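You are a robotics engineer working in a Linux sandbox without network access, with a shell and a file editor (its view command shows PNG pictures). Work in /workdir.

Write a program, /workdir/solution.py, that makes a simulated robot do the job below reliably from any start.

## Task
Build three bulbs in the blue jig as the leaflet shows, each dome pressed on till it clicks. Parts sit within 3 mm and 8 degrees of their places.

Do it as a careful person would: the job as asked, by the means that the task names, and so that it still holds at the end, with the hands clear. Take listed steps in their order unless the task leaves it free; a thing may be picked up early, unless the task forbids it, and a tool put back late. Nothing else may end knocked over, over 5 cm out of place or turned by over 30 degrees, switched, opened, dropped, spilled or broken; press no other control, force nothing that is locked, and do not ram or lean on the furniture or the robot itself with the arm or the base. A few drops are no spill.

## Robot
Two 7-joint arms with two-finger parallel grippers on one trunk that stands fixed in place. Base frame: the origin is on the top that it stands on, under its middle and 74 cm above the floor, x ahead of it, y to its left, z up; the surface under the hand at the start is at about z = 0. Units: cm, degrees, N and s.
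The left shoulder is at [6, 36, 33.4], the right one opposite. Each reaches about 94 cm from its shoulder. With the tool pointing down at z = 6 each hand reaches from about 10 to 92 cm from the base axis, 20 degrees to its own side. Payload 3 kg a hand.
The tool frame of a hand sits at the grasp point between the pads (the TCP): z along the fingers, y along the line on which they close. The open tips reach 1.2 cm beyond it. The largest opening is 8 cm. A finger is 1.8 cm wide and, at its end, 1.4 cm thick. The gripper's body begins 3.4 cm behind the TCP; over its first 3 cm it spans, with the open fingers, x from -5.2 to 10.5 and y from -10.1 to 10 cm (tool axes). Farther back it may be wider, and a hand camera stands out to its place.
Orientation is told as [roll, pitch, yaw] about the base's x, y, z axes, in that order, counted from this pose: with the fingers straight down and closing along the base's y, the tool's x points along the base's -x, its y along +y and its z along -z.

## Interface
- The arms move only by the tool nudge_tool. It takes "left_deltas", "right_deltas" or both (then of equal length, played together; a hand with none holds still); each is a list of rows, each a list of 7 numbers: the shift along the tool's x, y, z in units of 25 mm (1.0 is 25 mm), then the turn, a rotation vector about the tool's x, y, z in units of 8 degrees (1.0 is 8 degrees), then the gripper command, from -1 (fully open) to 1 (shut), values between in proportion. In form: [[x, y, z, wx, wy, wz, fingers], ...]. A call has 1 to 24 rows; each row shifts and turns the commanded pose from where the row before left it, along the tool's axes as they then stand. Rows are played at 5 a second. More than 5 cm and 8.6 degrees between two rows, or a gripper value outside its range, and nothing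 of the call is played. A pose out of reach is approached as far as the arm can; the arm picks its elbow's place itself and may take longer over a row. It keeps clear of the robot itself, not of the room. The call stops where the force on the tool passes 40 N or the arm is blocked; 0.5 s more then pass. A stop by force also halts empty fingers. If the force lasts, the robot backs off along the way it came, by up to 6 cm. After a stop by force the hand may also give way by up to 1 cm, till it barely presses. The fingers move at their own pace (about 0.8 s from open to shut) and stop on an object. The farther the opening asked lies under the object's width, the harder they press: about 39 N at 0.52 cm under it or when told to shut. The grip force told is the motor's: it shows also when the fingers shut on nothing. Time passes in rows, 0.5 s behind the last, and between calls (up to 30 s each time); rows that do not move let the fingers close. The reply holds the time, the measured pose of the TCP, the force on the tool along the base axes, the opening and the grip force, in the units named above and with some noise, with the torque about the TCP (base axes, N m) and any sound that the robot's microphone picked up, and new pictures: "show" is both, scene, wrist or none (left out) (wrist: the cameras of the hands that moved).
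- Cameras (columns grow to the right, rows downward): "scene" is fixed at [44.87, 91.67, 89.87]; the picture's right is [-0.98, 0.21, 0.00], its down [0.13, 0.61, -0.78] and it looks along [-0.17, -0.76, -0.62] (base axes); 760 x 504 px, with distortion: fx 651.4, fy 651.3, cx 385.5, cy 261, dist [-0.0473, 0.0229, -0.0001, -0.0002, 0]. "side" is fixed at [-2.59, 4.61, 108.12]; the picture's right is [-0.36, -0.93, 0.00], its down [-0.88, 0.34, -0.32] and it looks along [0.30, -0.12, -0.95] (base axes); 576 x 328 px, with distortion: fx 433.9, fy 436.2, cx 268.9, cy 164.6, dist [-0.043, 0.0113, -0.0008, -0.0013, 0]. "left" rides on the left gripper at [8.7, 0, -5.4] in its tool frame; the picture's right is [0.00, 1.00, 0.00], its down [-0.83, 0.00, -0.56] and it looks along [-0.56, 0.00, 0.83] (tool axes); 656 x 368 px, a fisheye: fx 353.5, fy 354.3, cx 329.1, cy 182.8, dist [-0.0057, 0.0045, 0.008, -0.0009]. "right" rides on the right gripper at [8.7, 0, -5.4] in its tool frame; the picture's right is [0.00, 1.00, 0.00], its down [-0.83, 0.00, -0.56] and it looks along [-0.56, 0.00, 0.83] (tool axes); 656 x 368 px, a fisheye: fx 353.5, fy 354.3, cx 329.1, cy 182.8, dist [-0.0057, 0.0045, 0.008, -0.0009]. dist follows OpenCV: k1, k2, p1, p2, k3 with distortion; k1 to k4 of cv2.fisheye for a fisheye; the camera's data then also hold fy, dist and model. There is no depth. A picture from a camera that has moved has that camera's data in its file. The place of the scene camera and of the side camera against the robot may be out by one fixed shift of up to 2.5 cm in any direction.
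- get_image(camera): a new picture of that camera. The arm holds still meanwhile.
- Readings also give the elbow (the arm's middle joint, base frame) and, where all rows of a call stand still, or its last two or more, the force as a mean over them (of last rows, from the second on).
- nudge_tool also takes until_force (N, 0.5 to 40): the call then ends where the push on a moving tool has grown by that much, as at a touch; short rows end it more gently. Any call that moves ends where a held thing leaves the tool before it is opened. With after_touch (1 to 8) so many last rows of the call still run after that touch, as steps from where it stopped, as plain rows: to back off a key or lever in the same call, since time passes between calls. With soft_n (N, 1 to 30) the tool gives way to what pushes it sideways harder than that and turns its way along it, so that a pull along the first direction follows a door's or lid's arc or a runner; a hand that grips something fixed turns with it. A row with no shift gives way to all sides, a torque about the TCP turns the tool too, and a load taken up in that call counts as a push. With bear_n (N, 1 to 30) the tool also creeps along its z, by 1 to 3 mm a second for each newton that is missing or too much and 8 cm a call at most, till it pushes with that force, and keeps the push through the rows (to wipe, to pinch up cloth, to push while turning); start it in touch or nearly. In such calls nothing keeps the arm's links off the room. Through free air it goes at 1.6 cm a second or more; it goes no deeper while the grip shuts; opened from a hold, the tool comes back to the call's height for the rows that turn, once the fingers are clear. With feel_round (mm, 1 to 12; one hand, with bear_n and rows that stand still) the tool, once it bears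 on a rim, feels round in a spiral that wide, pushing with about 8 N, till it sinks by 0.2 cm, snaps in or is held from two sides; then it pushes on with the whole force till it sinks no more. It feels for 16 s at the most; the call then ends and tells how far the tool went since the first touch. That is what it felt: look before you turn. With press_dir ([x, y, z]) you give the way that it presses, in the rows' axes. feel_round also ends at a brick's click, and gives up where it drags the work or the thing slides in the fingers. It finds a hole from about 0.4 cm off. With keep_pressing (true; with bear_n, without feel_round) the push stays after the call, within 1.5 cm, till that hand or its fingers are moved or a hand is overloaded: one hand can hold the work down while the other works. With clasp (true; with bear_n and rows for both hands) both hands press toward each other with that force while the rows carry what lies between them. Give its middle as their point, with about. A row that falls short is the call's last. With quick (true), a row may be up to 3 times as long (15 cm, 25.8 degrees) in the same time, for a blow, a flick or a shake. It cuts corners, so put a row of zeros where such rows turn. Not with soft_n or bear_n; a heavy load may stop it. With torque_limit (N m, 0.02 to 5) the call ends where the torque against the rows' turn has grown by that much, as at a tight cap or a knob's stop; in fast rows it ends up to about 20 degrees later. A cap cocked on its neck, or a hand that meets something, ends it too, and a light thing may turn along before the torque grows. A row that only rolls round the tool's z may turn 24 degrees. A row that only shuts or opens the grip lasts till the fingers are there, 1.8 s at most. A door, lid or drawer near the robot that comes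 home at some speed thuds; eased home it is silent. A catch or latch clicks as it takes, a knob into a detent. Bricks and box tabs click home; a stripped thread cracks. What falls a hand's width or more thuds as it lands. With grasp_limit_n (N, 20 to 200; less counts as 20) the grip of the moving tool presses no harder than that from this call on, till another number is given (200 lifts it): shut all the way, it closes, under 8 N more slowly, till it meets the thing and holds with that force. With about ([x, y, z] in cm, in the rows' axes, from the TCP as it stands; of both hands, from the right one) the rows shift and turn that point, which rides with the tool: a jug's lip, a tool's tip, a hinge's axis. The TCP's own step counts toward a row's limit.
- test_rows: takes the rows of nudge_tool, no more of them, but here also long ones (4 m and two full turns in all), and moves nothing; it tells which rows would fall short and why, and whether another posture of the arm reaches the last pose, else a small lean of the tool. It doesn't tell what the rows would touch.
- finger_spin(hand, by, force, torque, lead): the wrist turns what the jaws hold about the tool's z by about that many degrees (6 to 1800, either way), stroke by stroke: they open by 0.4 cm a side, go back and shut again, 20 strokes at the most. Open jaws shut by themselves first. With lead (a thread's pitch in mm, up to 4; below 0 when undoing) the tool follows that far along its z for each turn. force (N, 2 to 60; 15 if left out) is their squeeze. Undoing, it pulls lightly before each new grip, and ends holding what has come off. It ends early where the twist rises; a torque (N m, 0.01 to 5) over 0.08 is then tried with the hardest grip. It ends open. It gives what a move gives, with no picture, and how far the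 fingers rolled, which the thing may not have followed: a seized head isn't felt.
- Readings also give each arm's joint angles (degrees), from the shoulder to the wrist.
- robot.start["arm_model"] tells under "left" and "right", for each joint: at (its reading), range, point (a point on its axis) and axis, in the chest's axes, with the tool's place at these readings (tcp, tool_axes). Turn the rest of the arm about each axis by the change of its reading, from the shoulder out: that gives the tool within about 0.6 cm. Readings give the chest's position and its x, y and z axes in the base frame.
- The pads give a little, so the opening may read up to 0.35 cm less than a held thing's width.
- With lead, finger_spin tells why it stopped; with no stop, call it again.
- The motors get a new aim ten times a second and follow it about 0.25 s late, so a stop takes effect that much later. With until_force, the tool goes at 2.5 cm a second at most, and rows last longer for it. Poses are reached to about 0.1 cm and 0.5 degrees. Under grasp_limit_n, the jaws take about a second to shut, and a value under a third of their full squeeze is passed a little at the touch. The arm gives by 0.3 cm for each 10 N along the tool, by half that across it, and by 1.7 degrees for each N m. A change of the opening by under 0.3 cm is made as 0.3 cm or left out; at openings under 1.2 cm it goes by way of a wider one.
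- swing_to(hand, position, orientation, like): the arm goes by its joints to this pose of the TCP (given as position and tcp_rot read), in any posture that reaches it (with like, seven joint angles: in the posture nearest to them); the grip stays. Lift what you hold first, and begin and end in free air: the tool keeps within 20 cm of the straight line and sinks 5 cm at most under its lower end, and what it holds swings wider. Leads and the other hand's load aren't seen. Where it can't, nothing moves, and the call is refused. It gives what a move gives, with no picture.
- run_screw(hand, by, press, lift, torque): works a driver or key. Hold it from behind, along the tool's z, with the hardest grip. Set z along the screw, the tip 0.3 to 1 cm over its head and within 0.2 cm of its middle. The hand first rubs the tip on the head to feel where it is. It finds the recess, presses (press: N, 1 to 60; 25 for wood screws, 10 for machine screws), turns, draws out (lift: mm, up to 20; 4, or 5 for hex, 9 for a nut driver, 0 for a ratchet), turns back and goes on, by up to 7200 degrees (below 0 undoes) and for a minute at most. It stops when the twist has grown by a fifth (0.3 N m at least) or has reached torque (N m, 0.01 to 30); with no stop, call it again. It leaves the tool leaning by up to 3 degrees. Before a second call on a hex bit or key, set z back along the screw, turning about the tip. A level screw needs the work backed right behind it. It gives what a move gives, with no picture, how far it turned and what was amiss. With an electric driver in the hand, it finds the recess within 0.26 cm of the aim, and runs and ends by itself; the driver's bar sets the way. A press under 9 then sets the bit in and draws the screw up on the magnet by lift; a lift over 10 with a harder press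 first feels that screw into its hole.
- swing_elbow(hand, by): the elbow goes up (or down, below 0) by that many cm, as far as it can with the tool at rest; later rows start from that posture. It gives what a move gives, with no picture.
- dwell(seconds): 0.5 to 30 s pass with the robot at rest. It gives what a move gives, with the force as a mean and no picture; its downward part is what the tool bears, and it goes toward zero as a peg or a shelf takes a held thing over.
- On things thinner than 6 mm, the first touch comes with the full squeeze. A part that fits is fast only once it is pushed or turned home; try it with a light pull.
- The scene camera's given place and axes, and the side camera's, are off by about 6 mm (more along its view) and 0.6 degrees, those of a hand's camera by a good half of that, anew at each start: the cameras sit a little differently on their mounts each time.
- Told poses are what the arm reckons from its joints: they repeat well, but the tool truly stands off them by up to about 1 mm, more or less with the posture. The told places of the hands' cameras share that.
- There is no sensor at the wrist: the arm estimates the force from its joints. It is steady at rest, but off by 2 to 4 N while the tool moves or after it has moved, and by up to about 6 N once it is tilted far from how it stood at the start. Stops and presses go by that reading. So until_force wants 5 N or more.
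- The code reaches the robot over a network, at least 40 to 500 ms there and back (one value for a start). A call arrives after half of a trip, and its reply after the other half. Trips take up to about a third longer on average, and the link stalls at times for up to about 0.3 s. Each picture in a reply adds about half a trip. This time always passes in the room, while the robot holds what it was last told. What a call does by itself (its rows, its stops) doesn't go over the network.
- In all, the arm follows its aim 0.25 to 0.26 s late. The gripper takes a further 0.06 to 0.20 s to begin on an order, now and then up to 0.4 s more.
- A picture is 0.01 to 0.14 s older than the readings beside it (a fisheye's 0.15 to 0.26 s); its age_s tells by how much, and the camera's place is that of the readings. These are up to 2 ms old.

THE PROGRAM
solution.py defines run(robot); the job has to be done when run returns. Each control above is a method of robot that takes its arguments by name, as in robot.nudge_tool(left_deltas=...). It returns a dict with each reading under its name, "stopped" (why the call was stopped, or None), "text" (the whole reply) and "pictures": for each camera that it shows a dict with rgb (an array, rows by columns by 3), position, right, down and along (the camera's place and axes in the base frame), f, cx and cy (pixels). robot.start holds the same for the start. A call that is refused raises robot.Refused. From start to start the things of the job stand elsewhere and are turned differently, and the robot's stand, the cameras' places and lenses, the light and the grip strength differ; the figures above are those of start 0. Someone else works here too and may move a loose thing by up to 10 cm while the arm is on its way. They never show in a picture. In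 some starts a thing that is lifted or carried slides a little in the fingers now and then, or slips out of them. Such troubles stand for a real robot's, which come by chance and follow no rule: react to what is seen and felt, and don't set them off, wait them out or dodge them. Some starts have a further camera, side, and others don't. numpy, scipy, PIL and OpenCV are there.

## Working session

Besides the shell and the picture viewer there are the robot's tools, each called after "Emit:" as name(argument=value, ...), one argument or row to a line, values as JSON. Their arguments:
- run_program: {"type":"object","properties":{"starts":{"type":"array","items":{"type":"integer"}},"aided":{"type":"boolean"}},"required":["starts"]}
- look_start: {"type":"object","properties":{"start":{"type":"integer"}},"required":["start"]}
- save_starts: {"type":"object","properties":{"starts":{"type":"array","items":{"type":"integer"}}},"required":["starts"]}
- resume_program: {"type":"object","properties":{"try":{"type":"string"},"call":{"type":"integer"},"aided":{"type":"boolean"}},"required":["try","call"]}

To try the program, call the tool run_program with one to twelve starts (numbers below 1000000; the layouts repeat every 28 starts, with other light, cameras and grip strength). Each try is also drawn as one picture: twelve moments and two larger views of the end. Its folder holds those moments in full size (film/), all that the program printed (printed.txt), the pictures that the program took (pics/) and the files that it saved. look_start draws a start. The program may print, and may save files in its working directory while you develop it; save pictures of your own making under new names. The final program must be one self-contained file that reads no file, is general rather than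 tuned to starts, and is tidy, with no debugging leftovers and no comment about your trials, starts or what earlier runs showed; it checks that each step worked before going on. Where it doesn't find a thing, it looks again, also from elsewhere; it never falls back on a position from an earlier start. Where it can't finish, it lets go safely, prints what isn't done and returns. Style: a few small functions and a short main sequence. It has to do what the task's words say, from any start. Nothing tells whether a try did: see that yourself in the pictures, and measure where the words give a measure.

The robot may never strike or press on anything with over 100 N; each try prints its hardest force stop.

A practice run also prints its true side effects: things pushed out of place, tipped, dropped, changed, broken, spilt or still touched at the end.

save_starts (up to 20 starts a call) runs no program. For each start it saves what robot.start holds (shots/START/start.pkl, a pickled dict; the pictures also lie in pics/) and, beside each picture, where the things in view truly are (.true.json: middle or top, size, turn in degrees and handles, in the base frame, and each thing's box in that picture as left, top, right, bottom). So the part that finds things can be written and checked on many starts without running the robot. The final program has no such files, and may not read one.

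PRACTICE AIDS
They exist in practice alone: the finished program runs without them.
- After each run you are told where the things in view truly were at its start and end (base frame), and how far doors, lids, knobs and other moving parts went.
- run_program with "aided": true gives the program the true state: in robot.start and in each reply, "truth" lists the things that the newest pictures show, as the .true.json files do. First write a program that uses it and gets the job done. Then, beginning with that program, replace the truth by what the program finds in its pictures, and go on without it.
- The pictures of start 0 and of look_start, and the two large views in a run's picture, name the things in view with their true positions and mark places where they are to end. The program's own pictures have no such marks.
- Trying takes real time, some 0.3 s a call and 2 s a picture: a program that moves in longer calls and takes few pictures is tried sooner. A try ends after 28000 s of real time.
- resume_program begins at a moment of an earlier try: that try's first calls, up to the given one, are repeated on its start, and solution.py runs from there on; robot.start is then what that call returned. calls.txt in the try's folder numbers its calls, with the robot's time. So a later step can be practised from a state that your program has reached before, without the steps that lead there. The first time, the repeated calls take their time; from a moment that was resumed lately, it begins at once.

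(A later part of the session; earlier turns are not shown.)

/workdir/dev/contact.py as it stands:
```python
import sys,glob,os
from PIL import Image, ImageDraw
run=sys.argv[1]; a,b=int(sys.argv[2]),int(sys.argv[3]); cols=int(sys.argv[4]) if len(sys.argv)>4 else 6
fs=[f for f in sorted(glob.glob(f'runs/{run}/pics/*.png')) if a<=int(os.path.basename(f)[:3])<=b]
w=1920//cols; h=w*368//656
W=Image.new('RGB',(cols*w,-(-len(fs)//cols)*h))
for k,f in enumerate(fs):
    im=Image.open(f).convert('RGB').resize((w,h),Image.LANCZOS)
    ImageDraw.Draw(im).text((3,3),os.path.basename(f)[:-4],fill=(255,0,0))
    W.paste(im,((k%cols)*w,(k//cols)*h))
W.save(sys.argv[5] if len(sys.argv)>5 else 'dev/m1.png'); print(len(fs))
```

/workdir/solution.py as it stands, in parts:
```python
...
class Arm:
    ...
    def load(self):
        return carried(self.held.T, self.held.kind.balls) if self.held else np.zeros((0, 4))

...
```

View /workdir/dev/m4.png

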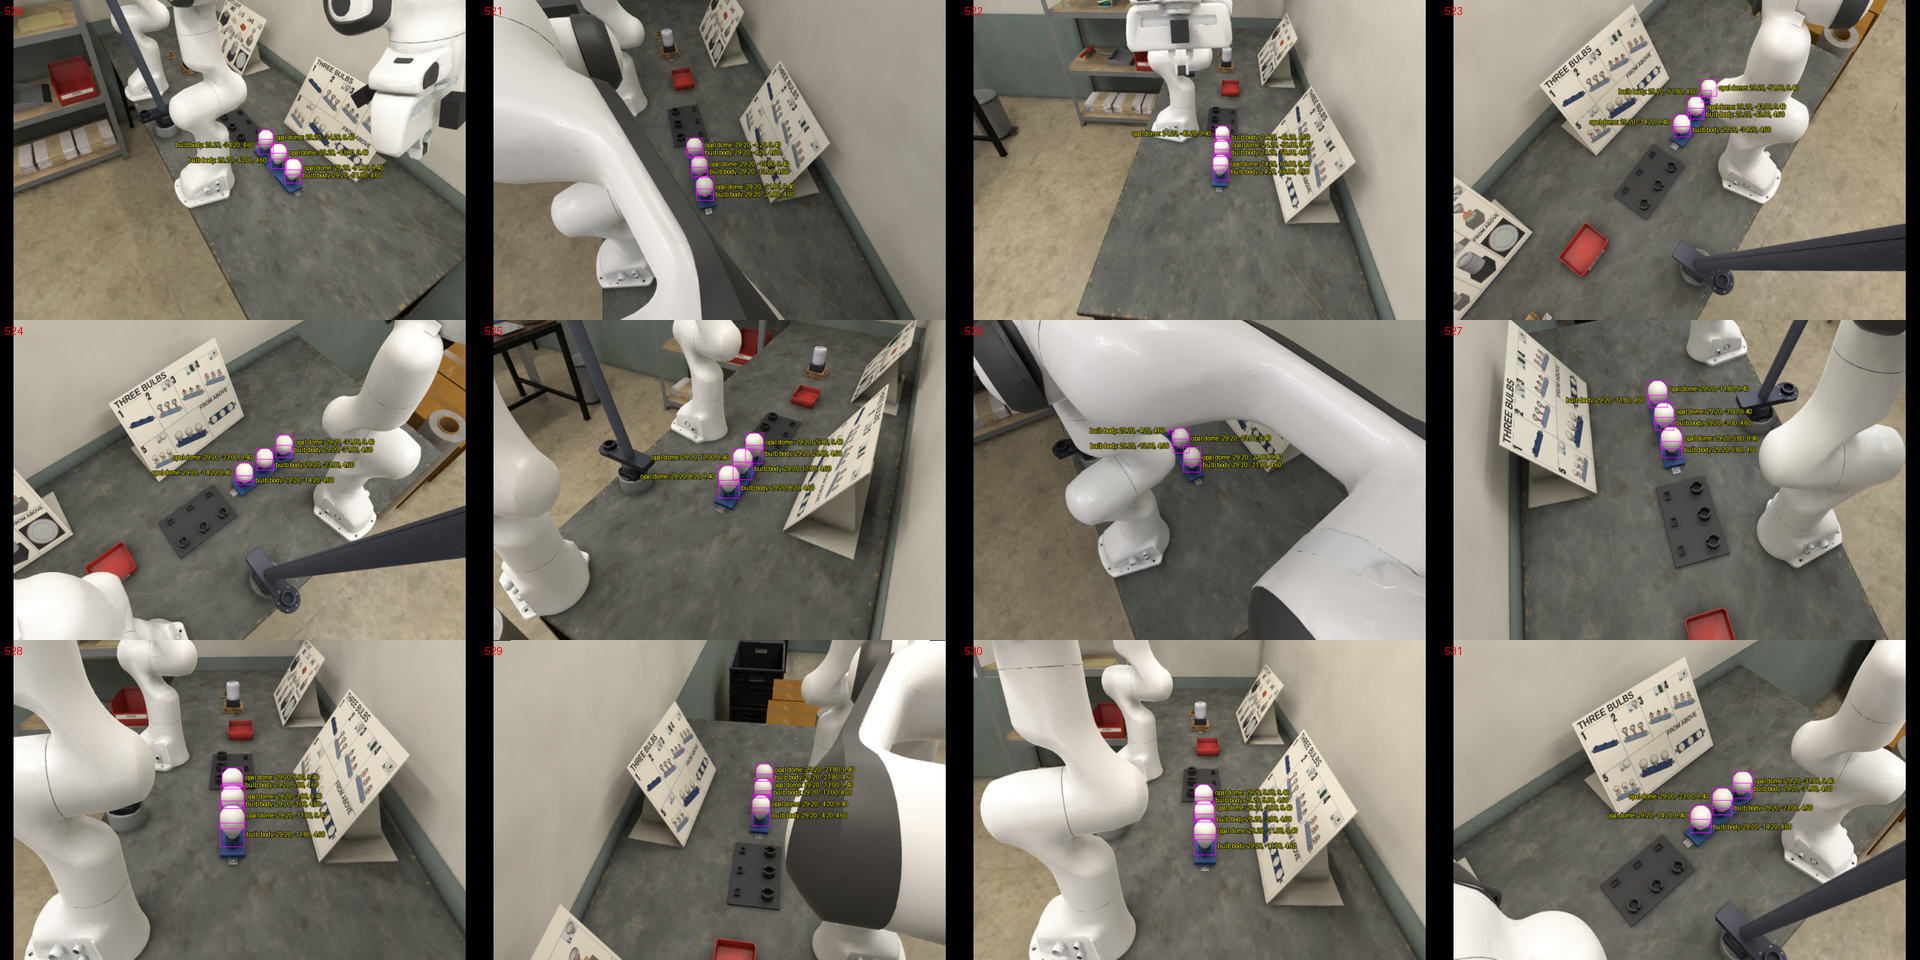

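View /workdir/dev/m1.png

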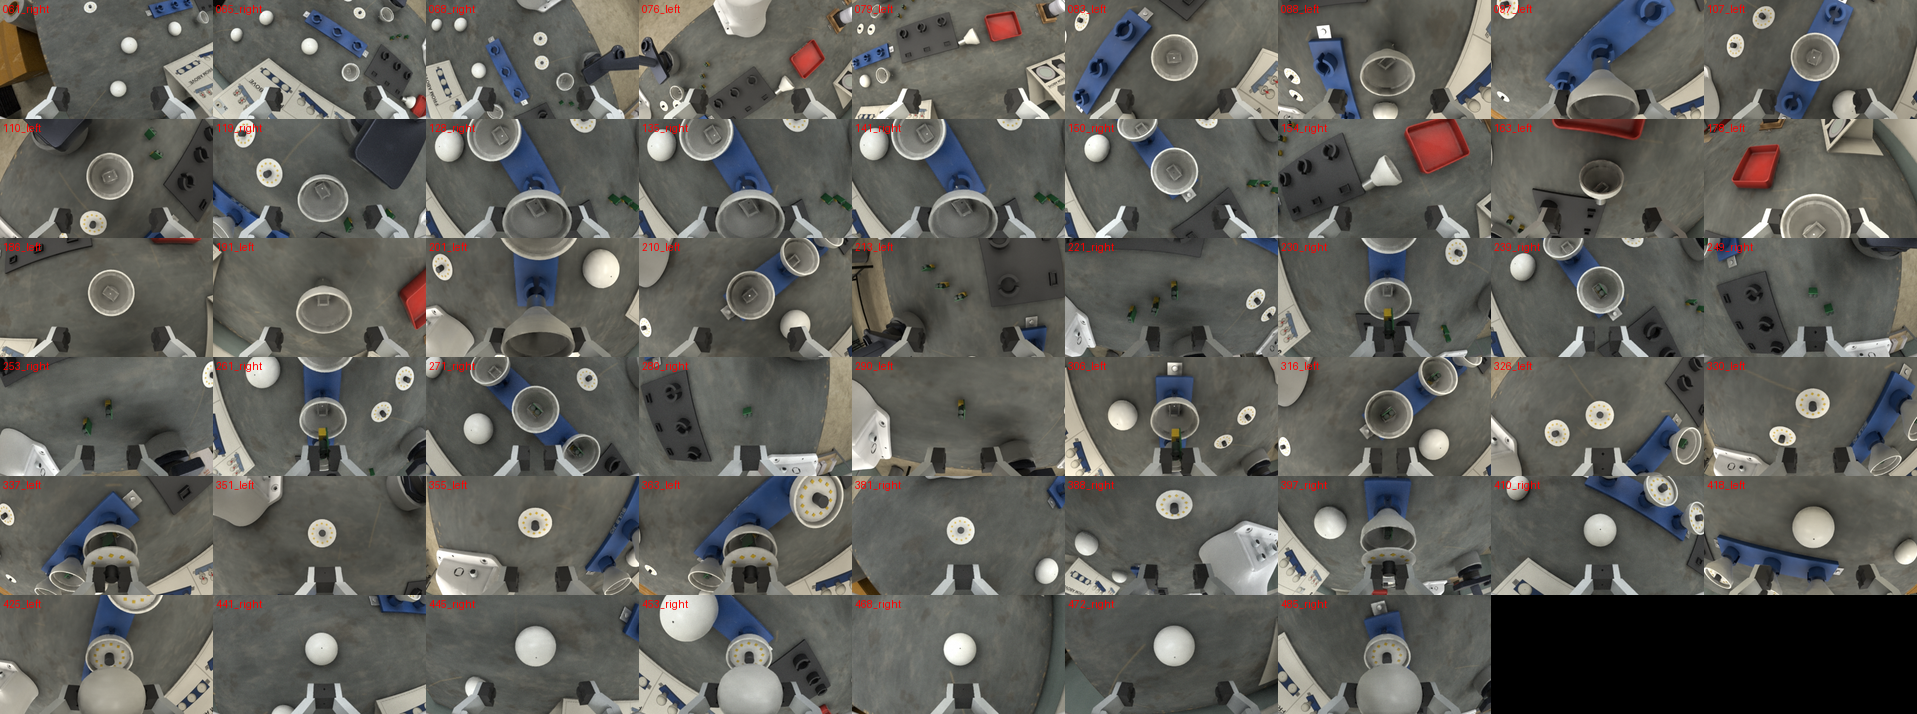

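View /workdir/dev/m2.png

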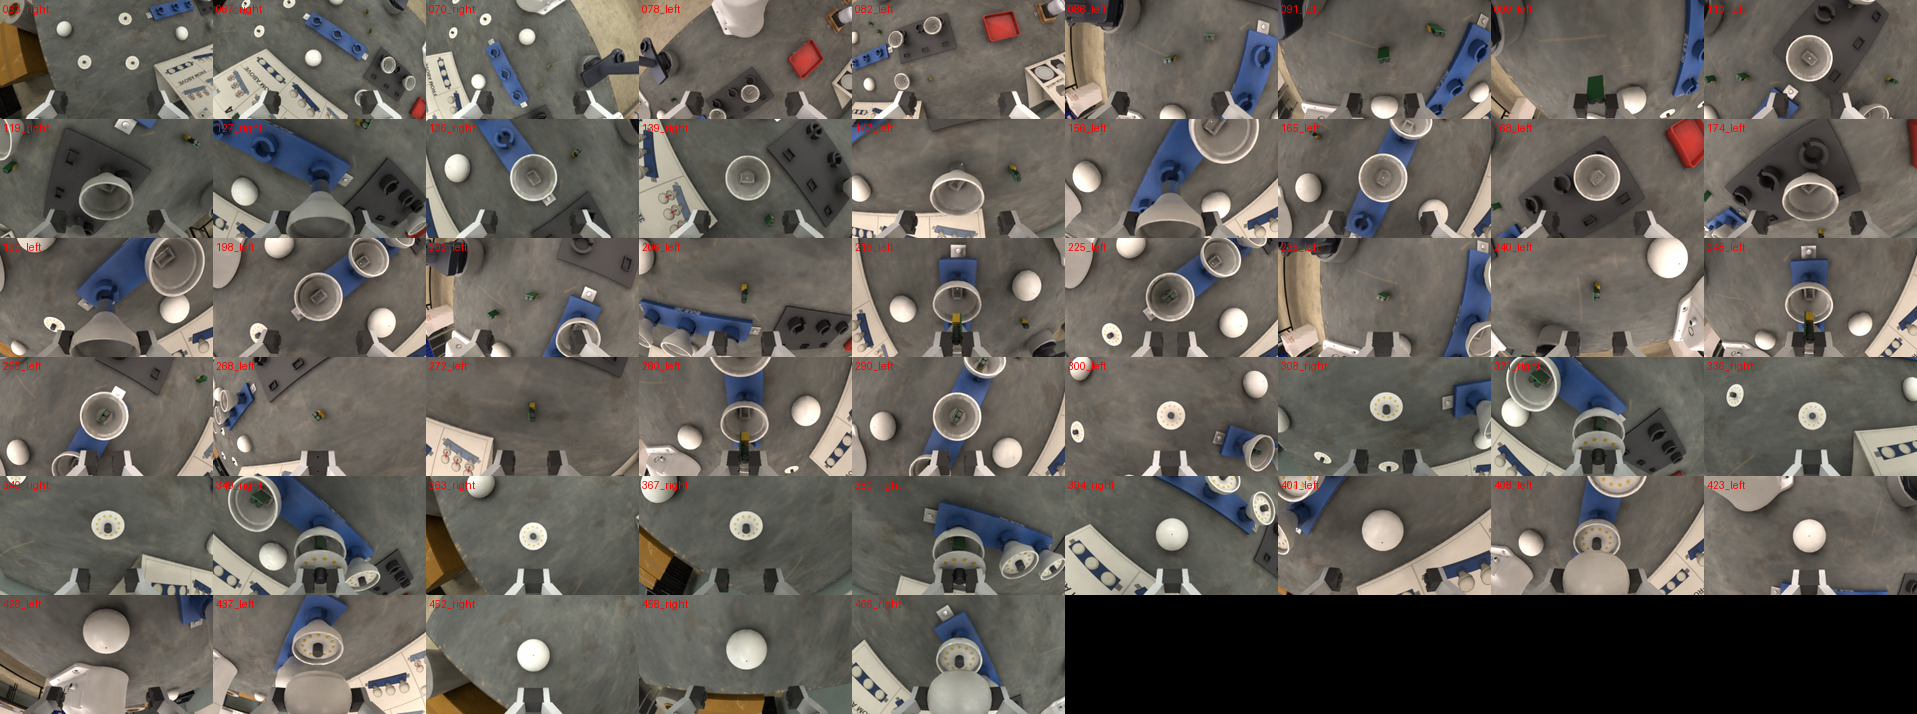

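View /workdir/dev/m3.png

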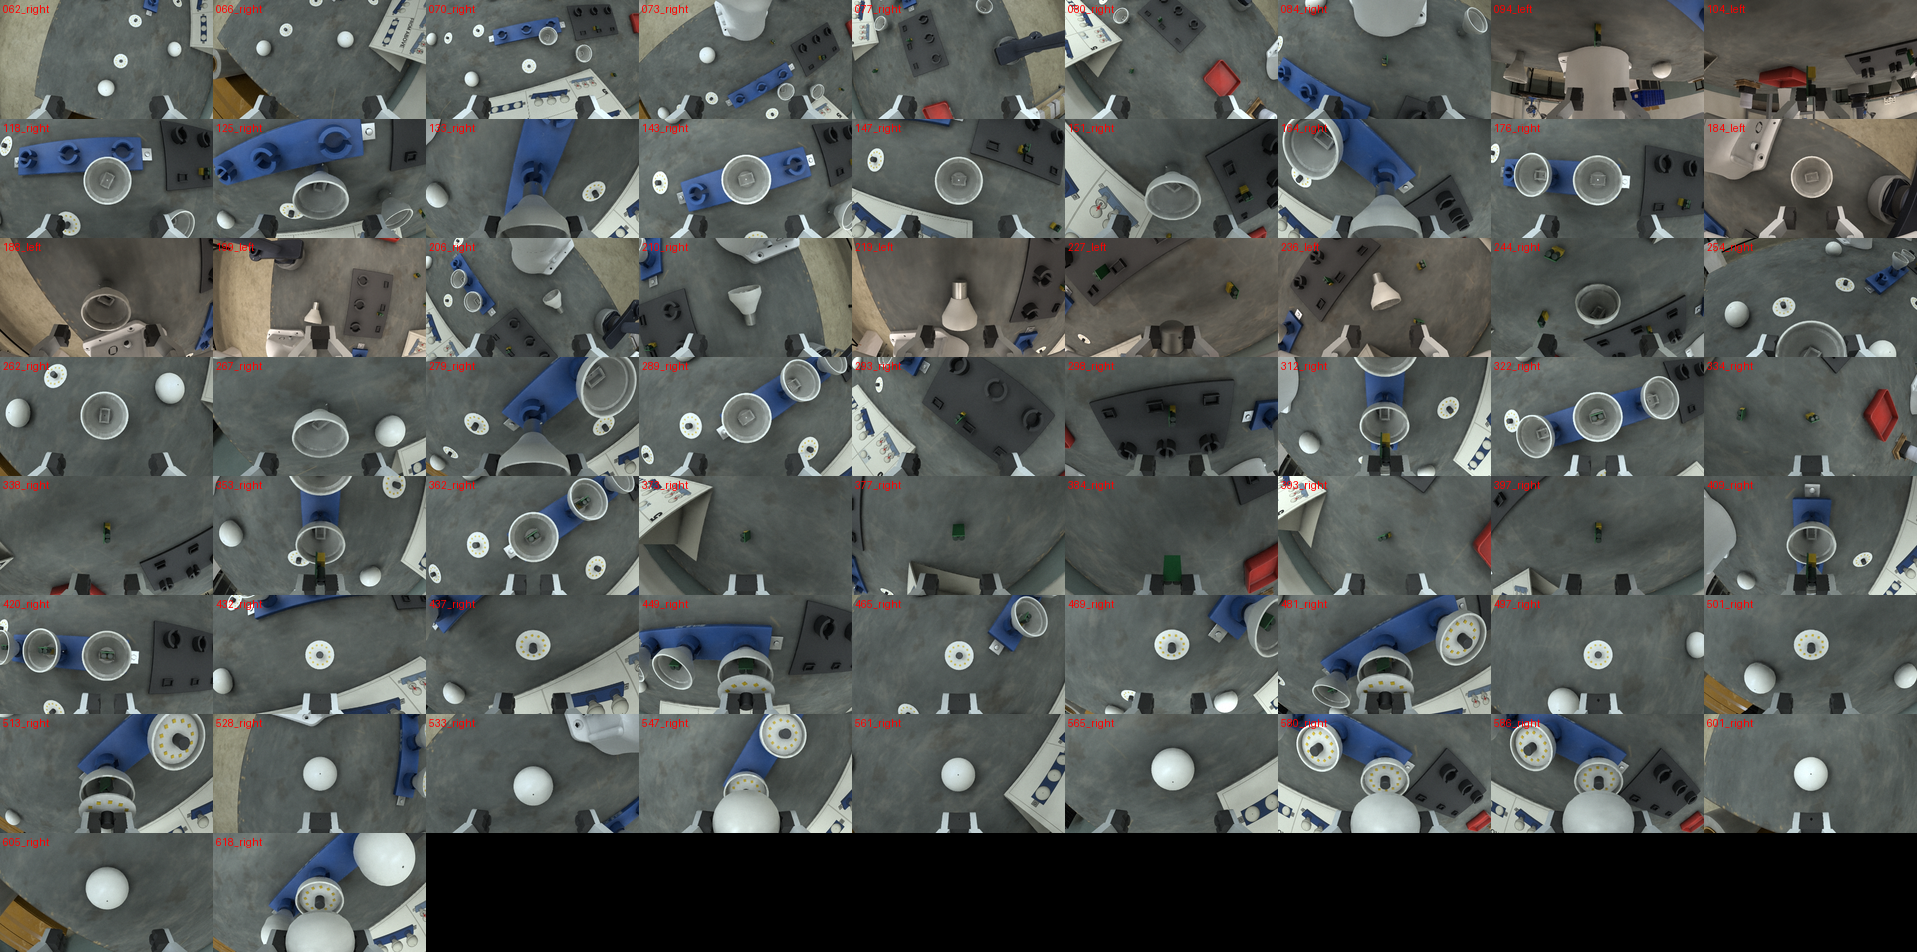

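```bash
cd /workdir; grep -niE "\b(trial|tries|earlier run|start [0-9]|layout|debug|todo|dev/)" solution.py; grep -n "print(" solution.py; grep -nE "^(import|from) " solution.py; python3 -m pyflakes solution.py 2>&1 | head; python3 - <<'EOF'
import ast,re
s=open('solution.py').read(); t=ast.parse(s)
names=[n.name for n in ast.walk(t) if isinstance(n,(ast.FunctionDef,ast.ClassDef))]
print('unused:',[n for n in names if len(re.findall(r'\b'+n+r'\b',s))<2 and not n.startswith('__')])
print('longest:',sorted(((n.end_lineno-n.lineno+1,n.name) for n in ast.walk(t) if isinstance(n,ast.FunctionDef)),reverse=True)[:5])
EOF
head -20 solution.py
```

```text
1042:            tries = []
1049:                tries.append((scores.max(), yaw, pixels[tuple(n // 2 + shifts[scores.argmax(), ::-1])]))
1050:            score, yaw, where = max(tries, key=lambda t: t[0])
1807:        tries = (look_at([arm], bench, apply(bench.jig, 2 * Z), distance + more, dislike) for more in (0, 8, 20))
1808:        views += islice(filter(None, tries), 1)
2137:    """Lowers the part into its socket. Where it stops on the edge, it looks again and tries a little aside."""
2356:            print(f'Trying again, as {trouble}.')
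2399:        print(f'Not finished, as {trouble}: {not_done(bench)}.')
7:from contextlib import suppress
8:from copy import copy
9:from itertools import islice, product
11:import cv2
12:import numpy as np
13:from scipy import ndimage
14:from scipy.optimize import least_squares
15:from scipy.sparse.csgraph import dijkstra
16:from scipy.spatial.distance import cdist
17:from scipy.spatial.transform import Rotation
python3.13: No module named pyflakes
unused: ['run']
longest: [(32, 'find_fixtures'), (29, 'notice'), (28, 'fit_edges'), (27, 'postures'), (27, 'match_driver')]
"""Builds three bulbs in the blue jig: bodies, drivers, diode plates, and domes that are pressed on till they click.

The hands' cameras find the jig and the parts. Each part is looked at closely, picked up, measured between the
fingers, lowered into its socket by feel, and checked. One that can't be taken as it stands is first set down
elsewhere. After a step that fails, the hands are freed, the bench is looked over again and a new plan is made.
"""
from contextlib import suppress
from copy import copy
from itertools import islice, product

import cv2
import numpy as np
from scipy import ndimage
from scipy.optimize import least_squares
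from scipy.sparse.csgraph import dijkstra
from scipy.spatial.distance import cdist
from scipy.spatial.transform import Rotation

# ---------------------------------------------------------------- geometry (cm, degrees)
```

Emit:
run_program(
  starts=[532,533,534,535,536,537,538,539,540,541,542,543],
)

```text
start 532: the program ran to its end; ended at 791 s after 458 calls; force stops 0; side effects: none; picture: runs/054_start532/film.png
truly, at the start (base frame, cm): bulb body middle [48.7, 8.7, 3.4], turned -147.0 degrees; bulb driver middle [7.5, 7.7, 1.5], turned -10.0 degrees; diode plate middle [20.5, -26.7, 0.7], turned -174.0 degrees; bulb body middle [22.2, 26.7, 4.0], turned 54.0 degrees; bulb driver middle [29.5, 19.6, 2.1], turned 80.0 degrees; diode plate middle [19.6, -49.1, 0.7], turned -68.0 degrees; bulb body middle [19.4, -9.3, 3.4], turned -141.0 degrees; bulb driver middle [25.8, 13.8, 2.1], turned 21.0 degrees; diode plate middle [15.1, -62.6, 0.7], turned 139.0 degrees; opal dome middle [33.4, -32.1, 2.1], turned -107.0 degrees; opal dome middle [42.2, -12.7, 2.1], turned -163.0 degrees; opal dome middle [34.9, -53.4, 2.1], turned -72.0 degrees; leaflet middle [59.6, -18.6, 13.3], turned -92.0 degrees
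truly, at the end (base frame, cm): bulb body middle [29.2, -13.0, 4.6], turned -89.0 degrees; bulb driver middle [29.2, -21.8, 5.5], turned -91.0 degrees; diode plate middle [29.2, -13.0, 7.8], turned -113.0 degrees; bulb body middle [29.2, -21.8, 4.6], turned -91.0 degrees; bulb driver middle [29.2, -13.0, 5.5], turned -89.0 degrees; diode plate middle [29.2, -4.3, 7.8], turned -94.0 degrees; bulb body middle [29.2, -4.2, 4.6], turned -90.0 degrees; bulb driver middle [29.2, -4.2, 5.5], turned -90.0 degrees; diode plate middle [29.2, -21.7, 7.8], turned -102.0 degrees; opal dome middle [29.2, -4.2, 9.4], turned -136.0 degrees; opal dome middle [29.2, -13.0, 9.4], turned 168.0 degrees; opal dome middle [29.2, -21.8, 9.4], turned 18.0 degrees

start 533: the program ran to its end; ended at 871 s after 445 calls; force stops 0; side effects: none; picture: runs/054_start533/film.png
truly, at the start (base frame, cm): bulb body middle [18.4, 4.2, 3.4], turned -85.0 degrees; bulb driver middle [46.6, -21.0, 1.5], turned 167.0 degrees; diode plate middle [40.2, -25.3, 0.7], turned -142.0 degrees; bulb body middle [42.6, 3.5, 3.4], turned -177.0 degrees; bulb driver middle [9.1, 14.7, 1.5], turned -56.0 degrees; diode plate middle [20.0, -54.0, 0.7], turned -141.0 degrees; bulb body middle [26.6, 21.5, 3.4], turned 66.0 degrees; bulb driver middle [28.0, 6.6, 2.1], turned 98.0 degrees; diode plate middle [19.1, -32.5, 0.7], turned -147.0 degrees; opal dome middle [15.4, -23.4, 2.1], turned 173.0 degrees; opal dome middle [41.5, -41.4, 2.1], turned -128.0 degrees; opal dome middle [30.9, -41.4, 2.1], turned 59.0 degrees; leaflet middle [60.1, -16.6, 13.3], turned -86.0 degrees
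truly, at the end (base frame, cm): bulb body middle [29.2, -14.2, 4.6], turned -90.0 degrees; bulb driver middle [29.2, -23.1, 5.5], turned -89.0 degrees; diode plate middle [29.2, -14.2, 7.8], turned -50.0 degrees; bulb body middle [29.2, -23.0, 4.6], turned 91.0 degrees; bulb driver middle [29.2, -31.8, 5.5], turned -90.0 degrees; diode plate middle [29.2, -31.8, 7.8], turned -80.0 degrees; bulb body middle [29.2, -31.8, 4.6], turned -90.0 degrees; bulb driver middle [29.2, -14.2, 5.5], turned -91.0 degrees; diode plate middle [29.2, -23.0, 7.8], turned -176.0 degrees; opal dome middle [29.2, -14.2, 9.4], turned -128.0 degrees; opal dome middle [29.2, -23.0, 9.4], turned -37.0 degrees; opal dome middle [29.2, -31.8, 9.4], turned 58.0 degrees

start 534: the program ran to its end; ended at 893 s after 539 calls; force stops 0; side effects: none; picture: runs/054_start534/film.png
truly, at the start (base frame, cm): bulb body middle [50.8, 42.7, 3.4], turned -103.0 degrees; bulb driver middle [32.4, 30.1, 2.1], turned 158.0 degrees; diode plate middle [43.4, 5.6, 0.7], turned 179.0 degrees; bulb body middle [50.4, 30.8, 3.4], turned -31.0 degrees; bulb driver middle [42.1, 38.6, 1.5], turned 39.0 degrees; diode plate middle [12.4, 1.2, 0.7], turned 20.0 degrees; bulb body middle [13.4, 24.8, 3.4], turned 113.0 degrees; bulb driver middle [41.7, 53.8, 1.5], turned 53.0 degrees; diode plate middle [2.4, -23.8, 0.7], turned 141.0 degrees; opal dome middle [38.9, -4.0, 2.1], turned -25.0 degrees; opal dome middle [21.4, -9.4, 2.1], turned 52.0 degrees; opal dome middle [28.6, -26.1, 2.1], turned -102.0 degrees; scrap tray middle [32.2, 66.0, 1.5], turned -90.0 degrees; leaflet middle [59.9, 2.4, 13.3], turned -93.0 degrees
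truly, at the end (base frame, cm): bulb body middle [29.2, 15.8, 4.6], turned -91.0 degrees; bulb driver middle [29.2, 15.8, 5.5], turned -91.0 degrees; diode plate middle [29.2, 6.9, 7.8], turned -155.0 degrees; bulb body middle [29.2, -1.8, 4.6], turned -90.0 degrees; diode plate middle [29.2, 15.8, 7.8], turned -102.0 degrees; bulb body middle [29.2, 7.0, 4.6], turned 91.0 degrees; diode plate middle [29.1, -1.8, 7.8], turned -160.0 degrees; opal dome middle [29.2, 7.0, 9.4], turned 6.0 degrees; opal dome middle [29.2, -1.8, 9.4], turned 82.0 degrees; opal dome middle [29.2, 15.8, 9.4], turned -74.0 degrees
Trying again, as the left arm was stopped on its way.

start 535: the program ran to its end; ended at 911 s after 484 calls; force stops 0; side effects: none; picture: runs/054_start535/film.png
truly, at the start (base frame, cm): bulb body middle [28.5, 25.9, 4.0], turned 14.0 degrees; bulb driver middle [26.8, 40.4, 1.5], turned 130.0 degrees; diode plate middle [23.2, 3.9, 0.7], turned -101.0 degrees; bulb body middle [12.9, 0.5, 3.4], turned 83.0 degrees; bulb driver middle [41.3, 7.8, 1.5], turned 111.0 degrees; diode plate middle [14.8, -10.5, 0.7], turned -103.0 degrees; bulb body middle [46.4, 23.8, 3.4], turned -1.0 degrees; bulb driver middle [40.4, 33.7, 1.5], turned -28.0 degrees; diode plate middle [44.9, -17.3, 0.7], turned 164.0 degrees; opal dome middle [27.0, -22.8, 2.1], turned 172.0 degrees; opal dome middle [23.9, -49.5, 2.1], turned -53.0 degrees; opal dome middle [17.4, -23.4, 2.1], turned 172.0 degrees; leaflet middle [62.2, -12.6, 13.3], turned -90.0 degrees; scrap tray middle [32.2, 56.0, 1.5], turned -90.0 degrees
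truly, at the end (base frame, cm): bulb body middle [29.2, 5.8, 4.6], turned -90.0 degrees; bulb driver middle [29.2, -11.8, 5.5], turned -90.0 degrees; diode plate middle [29.2, -2.9, 7.8], turned -100.0 degrees; bulb body middle [29.2, -3.0, 4.6], turned 90.0 degrees; bulb driver middle [29.2, 5.8, 5.5], turned -90.0 degrees; diode plate middle [29.2, -11.8, 7.8], turned -95.0 degrees; bulb body middle [29.2, -11.8, 4.6], turned -90.0 degrees; bulb driver middle [29.2, -3.0, 5.5], turned -90.0 degrees; diode plate middle [29.2, 5.8, 7.8], turned -135.0 degrees; opal dome middle [29.2, -11.8, 9.4], turned 143.0 degrees; opal dome middle [29.2, 5.8, 9.4], turned 8.0 degrees; opal dome middle [29.2, -3.0, 9.4], turned -128.0 degrees
Trying again, as the body is gone.

start 536: the program ran to its end; ended at 898 s after 481 calls; force stops 0; side effects: none; picture: runs/054_start536/film.png
truly, at the start (base frame, cm): bulb body middle [39.4, -4.5, 3.4], turned 85.0 degrees; bulb driver middle [28.4, 24.3, 2.1], turned 84.0 degrees; diode plate middle [21.1, -38.9, 0.7], turned 30.0 degrees; bulb body middle [22.6, 9.9, 4.0], turned -180.0 degrees; bulb driver middle [16.3, 4.3, 1.5], turned 129.0 degrees; diode plate middle [39.2, -58.5, 0.7], turned 56.0 degrees; bulb body middle [16.0, -9.3, 3.4], turned -91.0 degrees; bulb driver middle [33.1, -5.1, 1.5], turned 110.0 degrees; diode plate middle [30.6, -46.3, 0.7], turned -91.0 degrees; opal dome middle [40.2, -22.1, 2.1], turned -43.0 degrees; opal dome middle [6.9, -16.5, 2.1], turned -79.0 degrees; opal dome middle [39.9, -37.2, 2.1], turned -161.0 degrees; leaflet middle [56.1, -0.2, 13.3], turned -90.0 degrees
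truly, at the end (base frame, cm): bulb body middle [29.2, -13.0, 4.6], turned 90.0 degrees; diode plate middle [29.2, -4.1, 7.8], turned -30.0 degrees; bulb body middle [29.2, -21.8, 4.6], turned 90.0 degrees; diode plate middle [29.1, -21.8, 7.8], turned 116.0 degrees; bulb body middle [29.2, -4.2, 4.6], turned -90.0 degrees; opal dome middle [29.2, -13.0, 9.4], turned -74.0 degrees; opal dome middle [29.2, -4.2, 9.4], turned -50.0 degrees; opal dome middle [29.2, -21.8, 9.4], turned -71.0 degrees
Trying again, as the driver isn't where it was.

start 537: the program ran to its end; ended at 956 s after 494 calls; force stops 0; side effects: none; picture: runs/054_start537/film.png
truly, at the start (base frame, cm): bulb body middle [33.1, 26.3, 3.4], turned -43.0 degrees; bulb driver middle [31.0, -3.7, 1.5], turned -27.0 degrees; diode plate middle [46.0, -52.9, 0.7], turned 176.0 degrees; bulb body middle [8.0, -14.3, 3.4], turned 58.0 degrees; diode plate middle [36.4, -51.3, 0.7], turned 94.0 degrees; bulb body middle [2.2, 17.5, 3.4], turned -175.0 degrees; bulb driver middle [35.8, -1.0, 1.5], turned 153.0 degrees; diode plate middle [5.3, -23.0, 0.7], turned 170.0 degrees; opal dome middle [38.6, -25.4, 2.1], turned 163.0 degrees; opal dome middle [36.1, -34.8, 2.1], turned -164.0 degrees; opal dome middle [19.0, -57.9, 2.1], turned 136.0 degrees; leaflet middle [56.3, -16.3, 13.3], turned -91.0 degrees; scrap tray middle [27.2, 41.0, 1.5], turned -90.0 degrees
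truly, at the end (base frame, cm): bulb body middle [24.2, -26.8, 4.6], turned -91.0 degrees; diode plate middle [24.2, -18.1, 7.8], turned -153.0 degrees; bulb body middle [24.2, -9.2, 4.6], turned 90.0 degrees; diode plate middle [24.2, -9.2, 7.8], turned -176.0 degrees; bulb body middle [24.2, -18.0, 4.6], turned -90.0 degrees; diode plate middle [24.2, -26.8, 7.8], turned 136.0 degrees; opal dome middle [24.2, -18.0, 9.4], turned 162.0 degrees; opal dome middle [24.2, -9.2, 9.4], turned -163.0 degrees; opal dome middle [24.2, -26.8, 9.4], turned -46.0 degrees

start 538: the program ran to its end; ended at 841 s after 497 calls; force stops 0; side effects: none; picture: runs/054_start538/film.png
truly, at the start (base frame, cm): bulb body middle [34.7, -24.6, 4.0], turned -144.0 degrees; bulb driver middle [21.9, -15.8, 2.1], turned 125.0 degrees; diode plate middle [17.1, -82.9, 0.7], turned -119.0 degrees; bulb body middle [12.7, -22.3, 3.4], turned 27.0 degrees; bulb driver middle [35.3, -46.5, 1.5], turned 53.0 degrees; diode plate middle [28.2, -76.5, 0.7], turned -6.0 degrees; bulb body middle [42.5, -41.5, 3.4], turned 72.0 degrees; bulb driver middle [34.8, -35.3, 1.5], turned 122.0 degrees; diode plate middle [35.6, -61.5, 0.7], turned -163.0 degrees; opal dome middle [17.7, -67.1, 2.1], turned -142.0 degrees; opal dome middle [45.7, -82.4, 2.1], turned 3.0 degrees; opal dome middle [33.5, -90.7, 2.1], turned 75.0 degrees; leaflet middle [61.1, -30.9, 13.3], turned -92.0 degrees
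truly, at the end (base frame, cm): bulb body middle [29.2, -43.0, 4.6], turned 91.0 degrees; bulb driver middle [29.2, -34.2, 5.5], turned -90.0 degrees; diode plate middle [29.1, -51.8, 7.8], turned -58.0 degrees; bulb body middle [29.2, -51.8, 4.6], turned 91.0 degrees; bulb driver middle [29.2, -43.0, 5.5], turned -89.0 degrees; diode plate middle [29.1, -34.2, 7.8], turned 53.0 degrees; bulb body middle [29.2, -34.2, 4.6], turned 90.0 degrees; bulb driver middle [29.2, -51.7, 5.5], turned -89.0 degrees; diode plate middle [29.3, -43.0, 7.8], turned -161.0 degrees; opal dome middle [29.2, -43.0, 9.4], turned -111.0 degrees; opal dome middle [29.2, -51.8, 9.4], turned -26.0 degrees; opal dome middle [29.2, -34.2, 9.4], turned 75.0 degrees

start 539: the program ran to its end; ended at 850 s after 480 calls; force stops 0; side effects: none; picture: runs/054_start539/film.png
truly, at the start (base frame, cm): bulb body middle [23.7, 14.7, 3.4], turned -107.0 degrees; bulb driver middle [42.9, 47.9, 1.5], turned -132.0 degrees; diode plate middle [35.4, -14.6, 0.7], turned 128.0 degrees; bulb body middle [36.6, 17.9, 3.4], turned 59.0 degrees; bulb driver middle [37.3, 9.4, 1.5], turned 29.0 degrees; diode plate middle [24.5, -25.4, 0.7], turned 106.0 degrees; bulb body middle [14.7, 25.2, 3.4], turned -92.0 degrees; bulb driver middle [45.2, 35.9, 1.5], turned 89.0 degrees; diode plate middle [12.3, 1.4, 0.7], turned 116.0 degrees; opal dome middle [22.6, -37.9, 2.1], turned -84.0 degrees; opal dome middle [42.9, -33.1, 2.1], turned -142.0 degrees; opal dome middle [37.8, -1.6, 2.1], turned -107.0 degrees; leaflet middle [58.2, -3.2, 13.3], turned -100.0 degrees; scrap tray middle [32.2, 66.0, 1.5], turned -90.0 degrees
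truly, at the end (base frame, cm): bulb body middle [29.2, 7.0, 4.6], turned -90.0 degrees; bulb driver middle [29.2, 15.8, 5.5], turned -91.0 degrees; diode plate middle [29.2, -1.8, 7.8], turned 123.0 degrees; bulb body middle [29.2, 15.8, 4.6], turned 89.0 degrees; bulb driver middle [29.2, -1.8, 5.5], turned -91.0 degrees; diode plate middle [29.3, 15.8, 7.8], turned 171.0 degrees; bulb body middle [29.2, -1.8, 4.6], turned -91.0 degrees; bulb driver middle [29.2, 7.0, 5.5], turned -90.0 degrees; diode plate middle [29.3, 7.1, 7.8], turned -5.0 degrees; opal dome middle [29.2, -1.8, 9.4], turned -24.0 degrees; opal dome middle [29.2, 15.8, 9.4], turned -52.0 degrees; opal dome middle [29.2, 7.0, 9.4], turned -167.0 degrees

start 540: the program ran to its end; ended at 1002 s after 551 calls; force stops 0; side effects: none; picture: runs/054_start540/film.png
truly, at the start (base frame, cm): bulb body middle [11.4, -6.8, 3.4], turned -177.0 degrees; bulb driver middle [40.7, -5.0, 1.5], turned -128.0 degrees; diode plate middle [21.5, -44.2, 0.7], turned 109.0 degrees; bulb body middle [42.8, -42.1, 3.4], turned 116.0 degrees; bulb driver middle [16.5, -51.2, 1.5], turned -131.0 degrees; diode plate middle [7.0, -69.2, 0.7], turned -125.0 degrees; bulb body middle [44.3, -21.6, 3.4], turned -138.0 degrees; bulb driver middle [13.3, -27.1, 1.5], turned -2.0 degrees; diode plate middle [7.2, -52.9, 0.7], turned -146.0 degrees; opal dome middle [38.6, -31.0, 2.1], turned -112.0 degrees; opal dome middle [40.7, -68.9, 2.1], turned -124.0 degrees; opal dome middle [50.8, -73.6, 2.1], turned 20.0 degrees; leaflet middle [61.2, -41.7, 13.3], turned -89.0 degrees
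truly, at the end (base frame, cm): bulb body middle [29.2, -43.0, 4.6], turned 91.0 degrees; bulb driver middle [29.2, -51.9, 5.5], turned -91.0 degrees; diode plate middle [29.2, -43.0, 7.8], turned 81.0 degrees; bulb body middle [29.2, -34.2, 4.6], turned 90.0 degrees; bulb driver middle [29.2, -34.3, 5.5], turned -90.0 degrees; diode plate middle [29.2, -34.3, 7.8], turned -33.0 degrees; bulb body middle [29.2, -51.8, 4.6], turned -91.0 degrees; bulb driver middle [29.2, -43.0, 5.5], turned -89.0 degrees; diode plate middle [29.2, -51.8, 7.8], turned 3.0 degrees; opal dome middle [29.2, -51.8, 9.4], turned 157.0 degrees; opal dome middle [29.2, -34.2, 9.4], turned -62.0 degrees; opal dome middle [29.2, -43.0, 9.4], turned 23.0 degrees

start 541: the program ran to its end; ended at 953 s after 516 calls; force stops 0; side effects: none; picture: runs/054_start541/film.png
truly, at the start (base frame, cm): bulb body middle [44.8, 7.6, 3.4], turned -104.0 degrees; bulb driver middle [35.0, 30.8, 1.5], turned 151.0 degrees; diode plate middle [41.4, -22.7, 0.7], turned -106.0 degrees; bulb body middle [40.0, -7.8, 3.4], turned -98.0 degrees; bulb driver middle [32.1, 25.5, 2.1], turned -4.0 degrees; diode plate middle [26.3, -35.4, 0.7], turned -1.0 degrees; bulb body middle [15.3, 4.9, 3.4], turned 31.0 degrees; bulb driver middle [25.8, 35.0, 1.5], turned 11.0 degrees; diode plate middle [36.0, -63.6, 0.7], turned -83.0 degrees; opal dome middle [14.2, -9.3, 2.1], turned -154.0 degrees; opal dome middle [9.6, -20.4, 2.1], turned 157.0 degrees; opal dome middle [41.6, -40.6, 2.1], turned 143.0 degrees; leaflet middle [60.9, -7.6, 13.3], turned -90.0 degrees
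truly, at the end (base frame, cm): bulb body middle [29.2, -4.2, 4.6], turned -90.0 degrees; diode plate middle [29.2, -13.0, 7.8], turned -106.0 degrees; bulb body middle [29.2, -13.0, 4.6], turned -90.0 degrees; diode plate middle [29.2, -4.3, 7.8], turned 60.0 degrees; bulb body middle [29.2, -21.8, 4.6], turned 91.0 degrees; diode plate middle [29.2, -21.7, 7.8], turned -45.0 degrees; opal dome middle [29.2, -4.2, 9.4], turned -122.0 degrees; opal dome middle [29.2, -21.8, 9.4], turned -171.0 degrees; opal dome middle [29.2, -13.0, 9.4], turned -157.0 degrees
Trying again, as the body is gone.

start 542: the program ran to its end; ended at 739 s after 458 calls; force stops 0; side effects: none; picture: runs/054_start542/film.png
truly, at the start (base frame, cm): bulb body middle [17.5, -10.2, 3.4], turned 3.0 degrees; bulb driver middle [43.6, 5.7, 1.5], turned 56.0 degrees; diode plate middle [22.8, -19.0, 0.7], turned -47.0 degrees; bulb body middle [27.0, 21.1, 4.0], turned -87.0 degrees; bulb driver middle [32.7, 21.7, 2.1], turned -117.0 degrees; diode plate middle [12.4, -18.3, 0.7], turned 171.0 degrees; bulb body middle [49.6, 16.2, 3.4], turned 165.0 degrees; bulb driver middle [17.9, -4.0, 1.5], turned 155.0 degrees; diode plate middle [16.4, -43.7, 0.7], turned 109.0 degrees; opal dome middle [3.7, -20.5, 2.1], turned 165.0 degrees; opal dome middle [39.5, -26.5, 2.1], turned -164.0 degrees; opal dome middle [45.0, -42.0, 2.1], turned 44.0 degrees; leaflet middle [58.9, -13.2, 13.3], turned -90.0 degrees
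truly, at the end (base frame, cm): bulb body middle [29.2, -13.0, 4.6], turned 90.0 degrees; diode plate middle [29.3, -13.0, 7.8], turned -76.0 degrees; bulb body middle [29.2, -4.2, 4.6], turned -89.0 degrees; diode plate middle [29.2, -4.2, 7.8], turned -159.0 degrees; bulb body middle [29.2, -21.8, 4.6], turned -90.0 degrees; diode plate middle [29.2, -21.8, 7.8], turned -173.0 degrees; opal dome middle [29.2, -4.2, 9.4], turned -134.0 degrees; opal dome middle [29.2, -13.0, 9.4], turned 170.0 degrees; opal dome middle [29.2, -21.8, 9.4], turned 103.0 degrees
Trying again, as the body is gone.
Trying again, as the right arm was stopped on its way.

start 543: the program ran to its end; ended at 755 s after 468 calls; force stops 0; side effects: none; picture: runs/054_start543/film.png
truly, at the start (base frame, cm): bulb body middle [42.4, -28.9, 3.4], turned 176.0 degrees; bulb driver middle [38.3, -10.4, 0.5], turned 118.0 degrees; diode plate middle [8.6, -55.8, 0.7], turned 151.0 degrees; bulb body middle [28.4, -19.6, 4.0], turned -176.0 degrees; bulb driver middle [15.7, -44.1, 1.5], turned 50.0 degrees; diode plate middle [17.2, -52.2, 0.7], turned 16.0 degrees; bulb body middle [35.4, -58.2, 3.4], turned 27.0 degrees; bulb driver middle [16.9, -6.5, 1.5], turned 153.0 degrees; diode plate middle [37.7, -94.6, 0.7], turned -118.0 degrees; opal dome middle [42.2, -41.7, 2.1], turned -140.0 degrees; opal dome middle [18.2, -63.7, 2.1], turned -7.0 degrees; opal dome middle [7.9, -86.1, 2.1], turned 38.0 degrees; scrap tray middle [32.2, 6.0, 1.5], turned -90.0 degrees; leaflet middle [60.1, 33.0, 13.3], turned -90.0 degrees
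truly, at the end (base frame, cm): bulb body middle [29.2, -44.2, 4.6], turned 90.0 degrees; diode plate middle [29.2, -52.9, 7.8], turned -117.0 degrees; bulb body middle [29.2, -53.0, 4.6], turned 91.0 degrees; bulb driver middle [29.2, -61.8, 5.5], turned -91.0 degrees; diode plate middle [29.2, -61.8, 7.8], turned 106.0 degrees; bulb body middle [29.2, -61.8, 4.6], turned 90.0 degrees; diode plate middle [29.2, -44.1, 7.8], turned -118.0 degrees; opal dome middle [29.2, -44.2, 9.4], turned -170.0 degrees; opal dome middle [29.2, -61.8, 9.4], turned -7.0 degrees; opal dome middle [29.2, -53.0, 9.4], turned 39.0 degrees
```

```bash
cd /workdir; python3 - <<'EOF'
import glob,json,numpy as np
from PIL import Image, ImageDraw
jy={508:-13,509:-18,510:-43,511:7,512:-43,513:-13,514:-13,515:-53,516:-13,517:-38,518:2,519:-38,520:-43,521:-13,522:-58,523:-43,524:-23,525:17,526:-13,527:-3,528:-3,529:-13,530:-3,531:-23,532:-13,533:-23,534:7,535:-3}
S=150
W=Image.new('RGB',(12*S+30,9*S))
for k,s in enumerate(range(508,544)):
    b=s if s in jy else s-28
    x=24.2 if s%28 in(5,14,18) else 29.2
    d=glob.glob(f'runs/05[234]_start{s}')[0]
    for i in range(3):
        P=np.array([x,jy[b]+8.8*(i-1),6.0]); best=None
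        for f in sorted(glob.glob(d+'/pics/*.json')):
            if 'true' in f: continue
            j=json.load(open(f)); v=P-np.array(j['position']); n=np.linalg.norm(v)
            if n<24 and np.dot(v/n,j['along'])>0.99 and v[2]/n<-0.93: best=f,j,v
        if not best: print('none',s,i); continue
        f,j,v=best; z=np.dot(v,j['along']); u=j['cx']+j['f']*np.dot(v,j['right'])/z; w=j['cy']+j['f']*np.dot(v,j['down'])/z
        im=Image.open(f[:-4]+'png').convert('RGB').crop((int(u-50),int(w-50),int(u+50),int(w+50))).resize((S,S),Image.LANCZOS)
        ImageDraw.Draw(im).text((3,3),f'{s}.{i}',fill=(255,0,0))
        W.paste(im,((k%4)*(3*S+10)+i*S,(k//4)*S))
W.save('dev/m4.png')
EOF
python3 dev/contact.py 054_start534 75 400 9 dev/m1.png; python3 dev/contact.py 054_start542 75 400 9 dev/m2.png; for s in 532 543; do cmp solution.py runs/054_start$s/solution.py && echo same; done
```

```text
41
43
same
same
```

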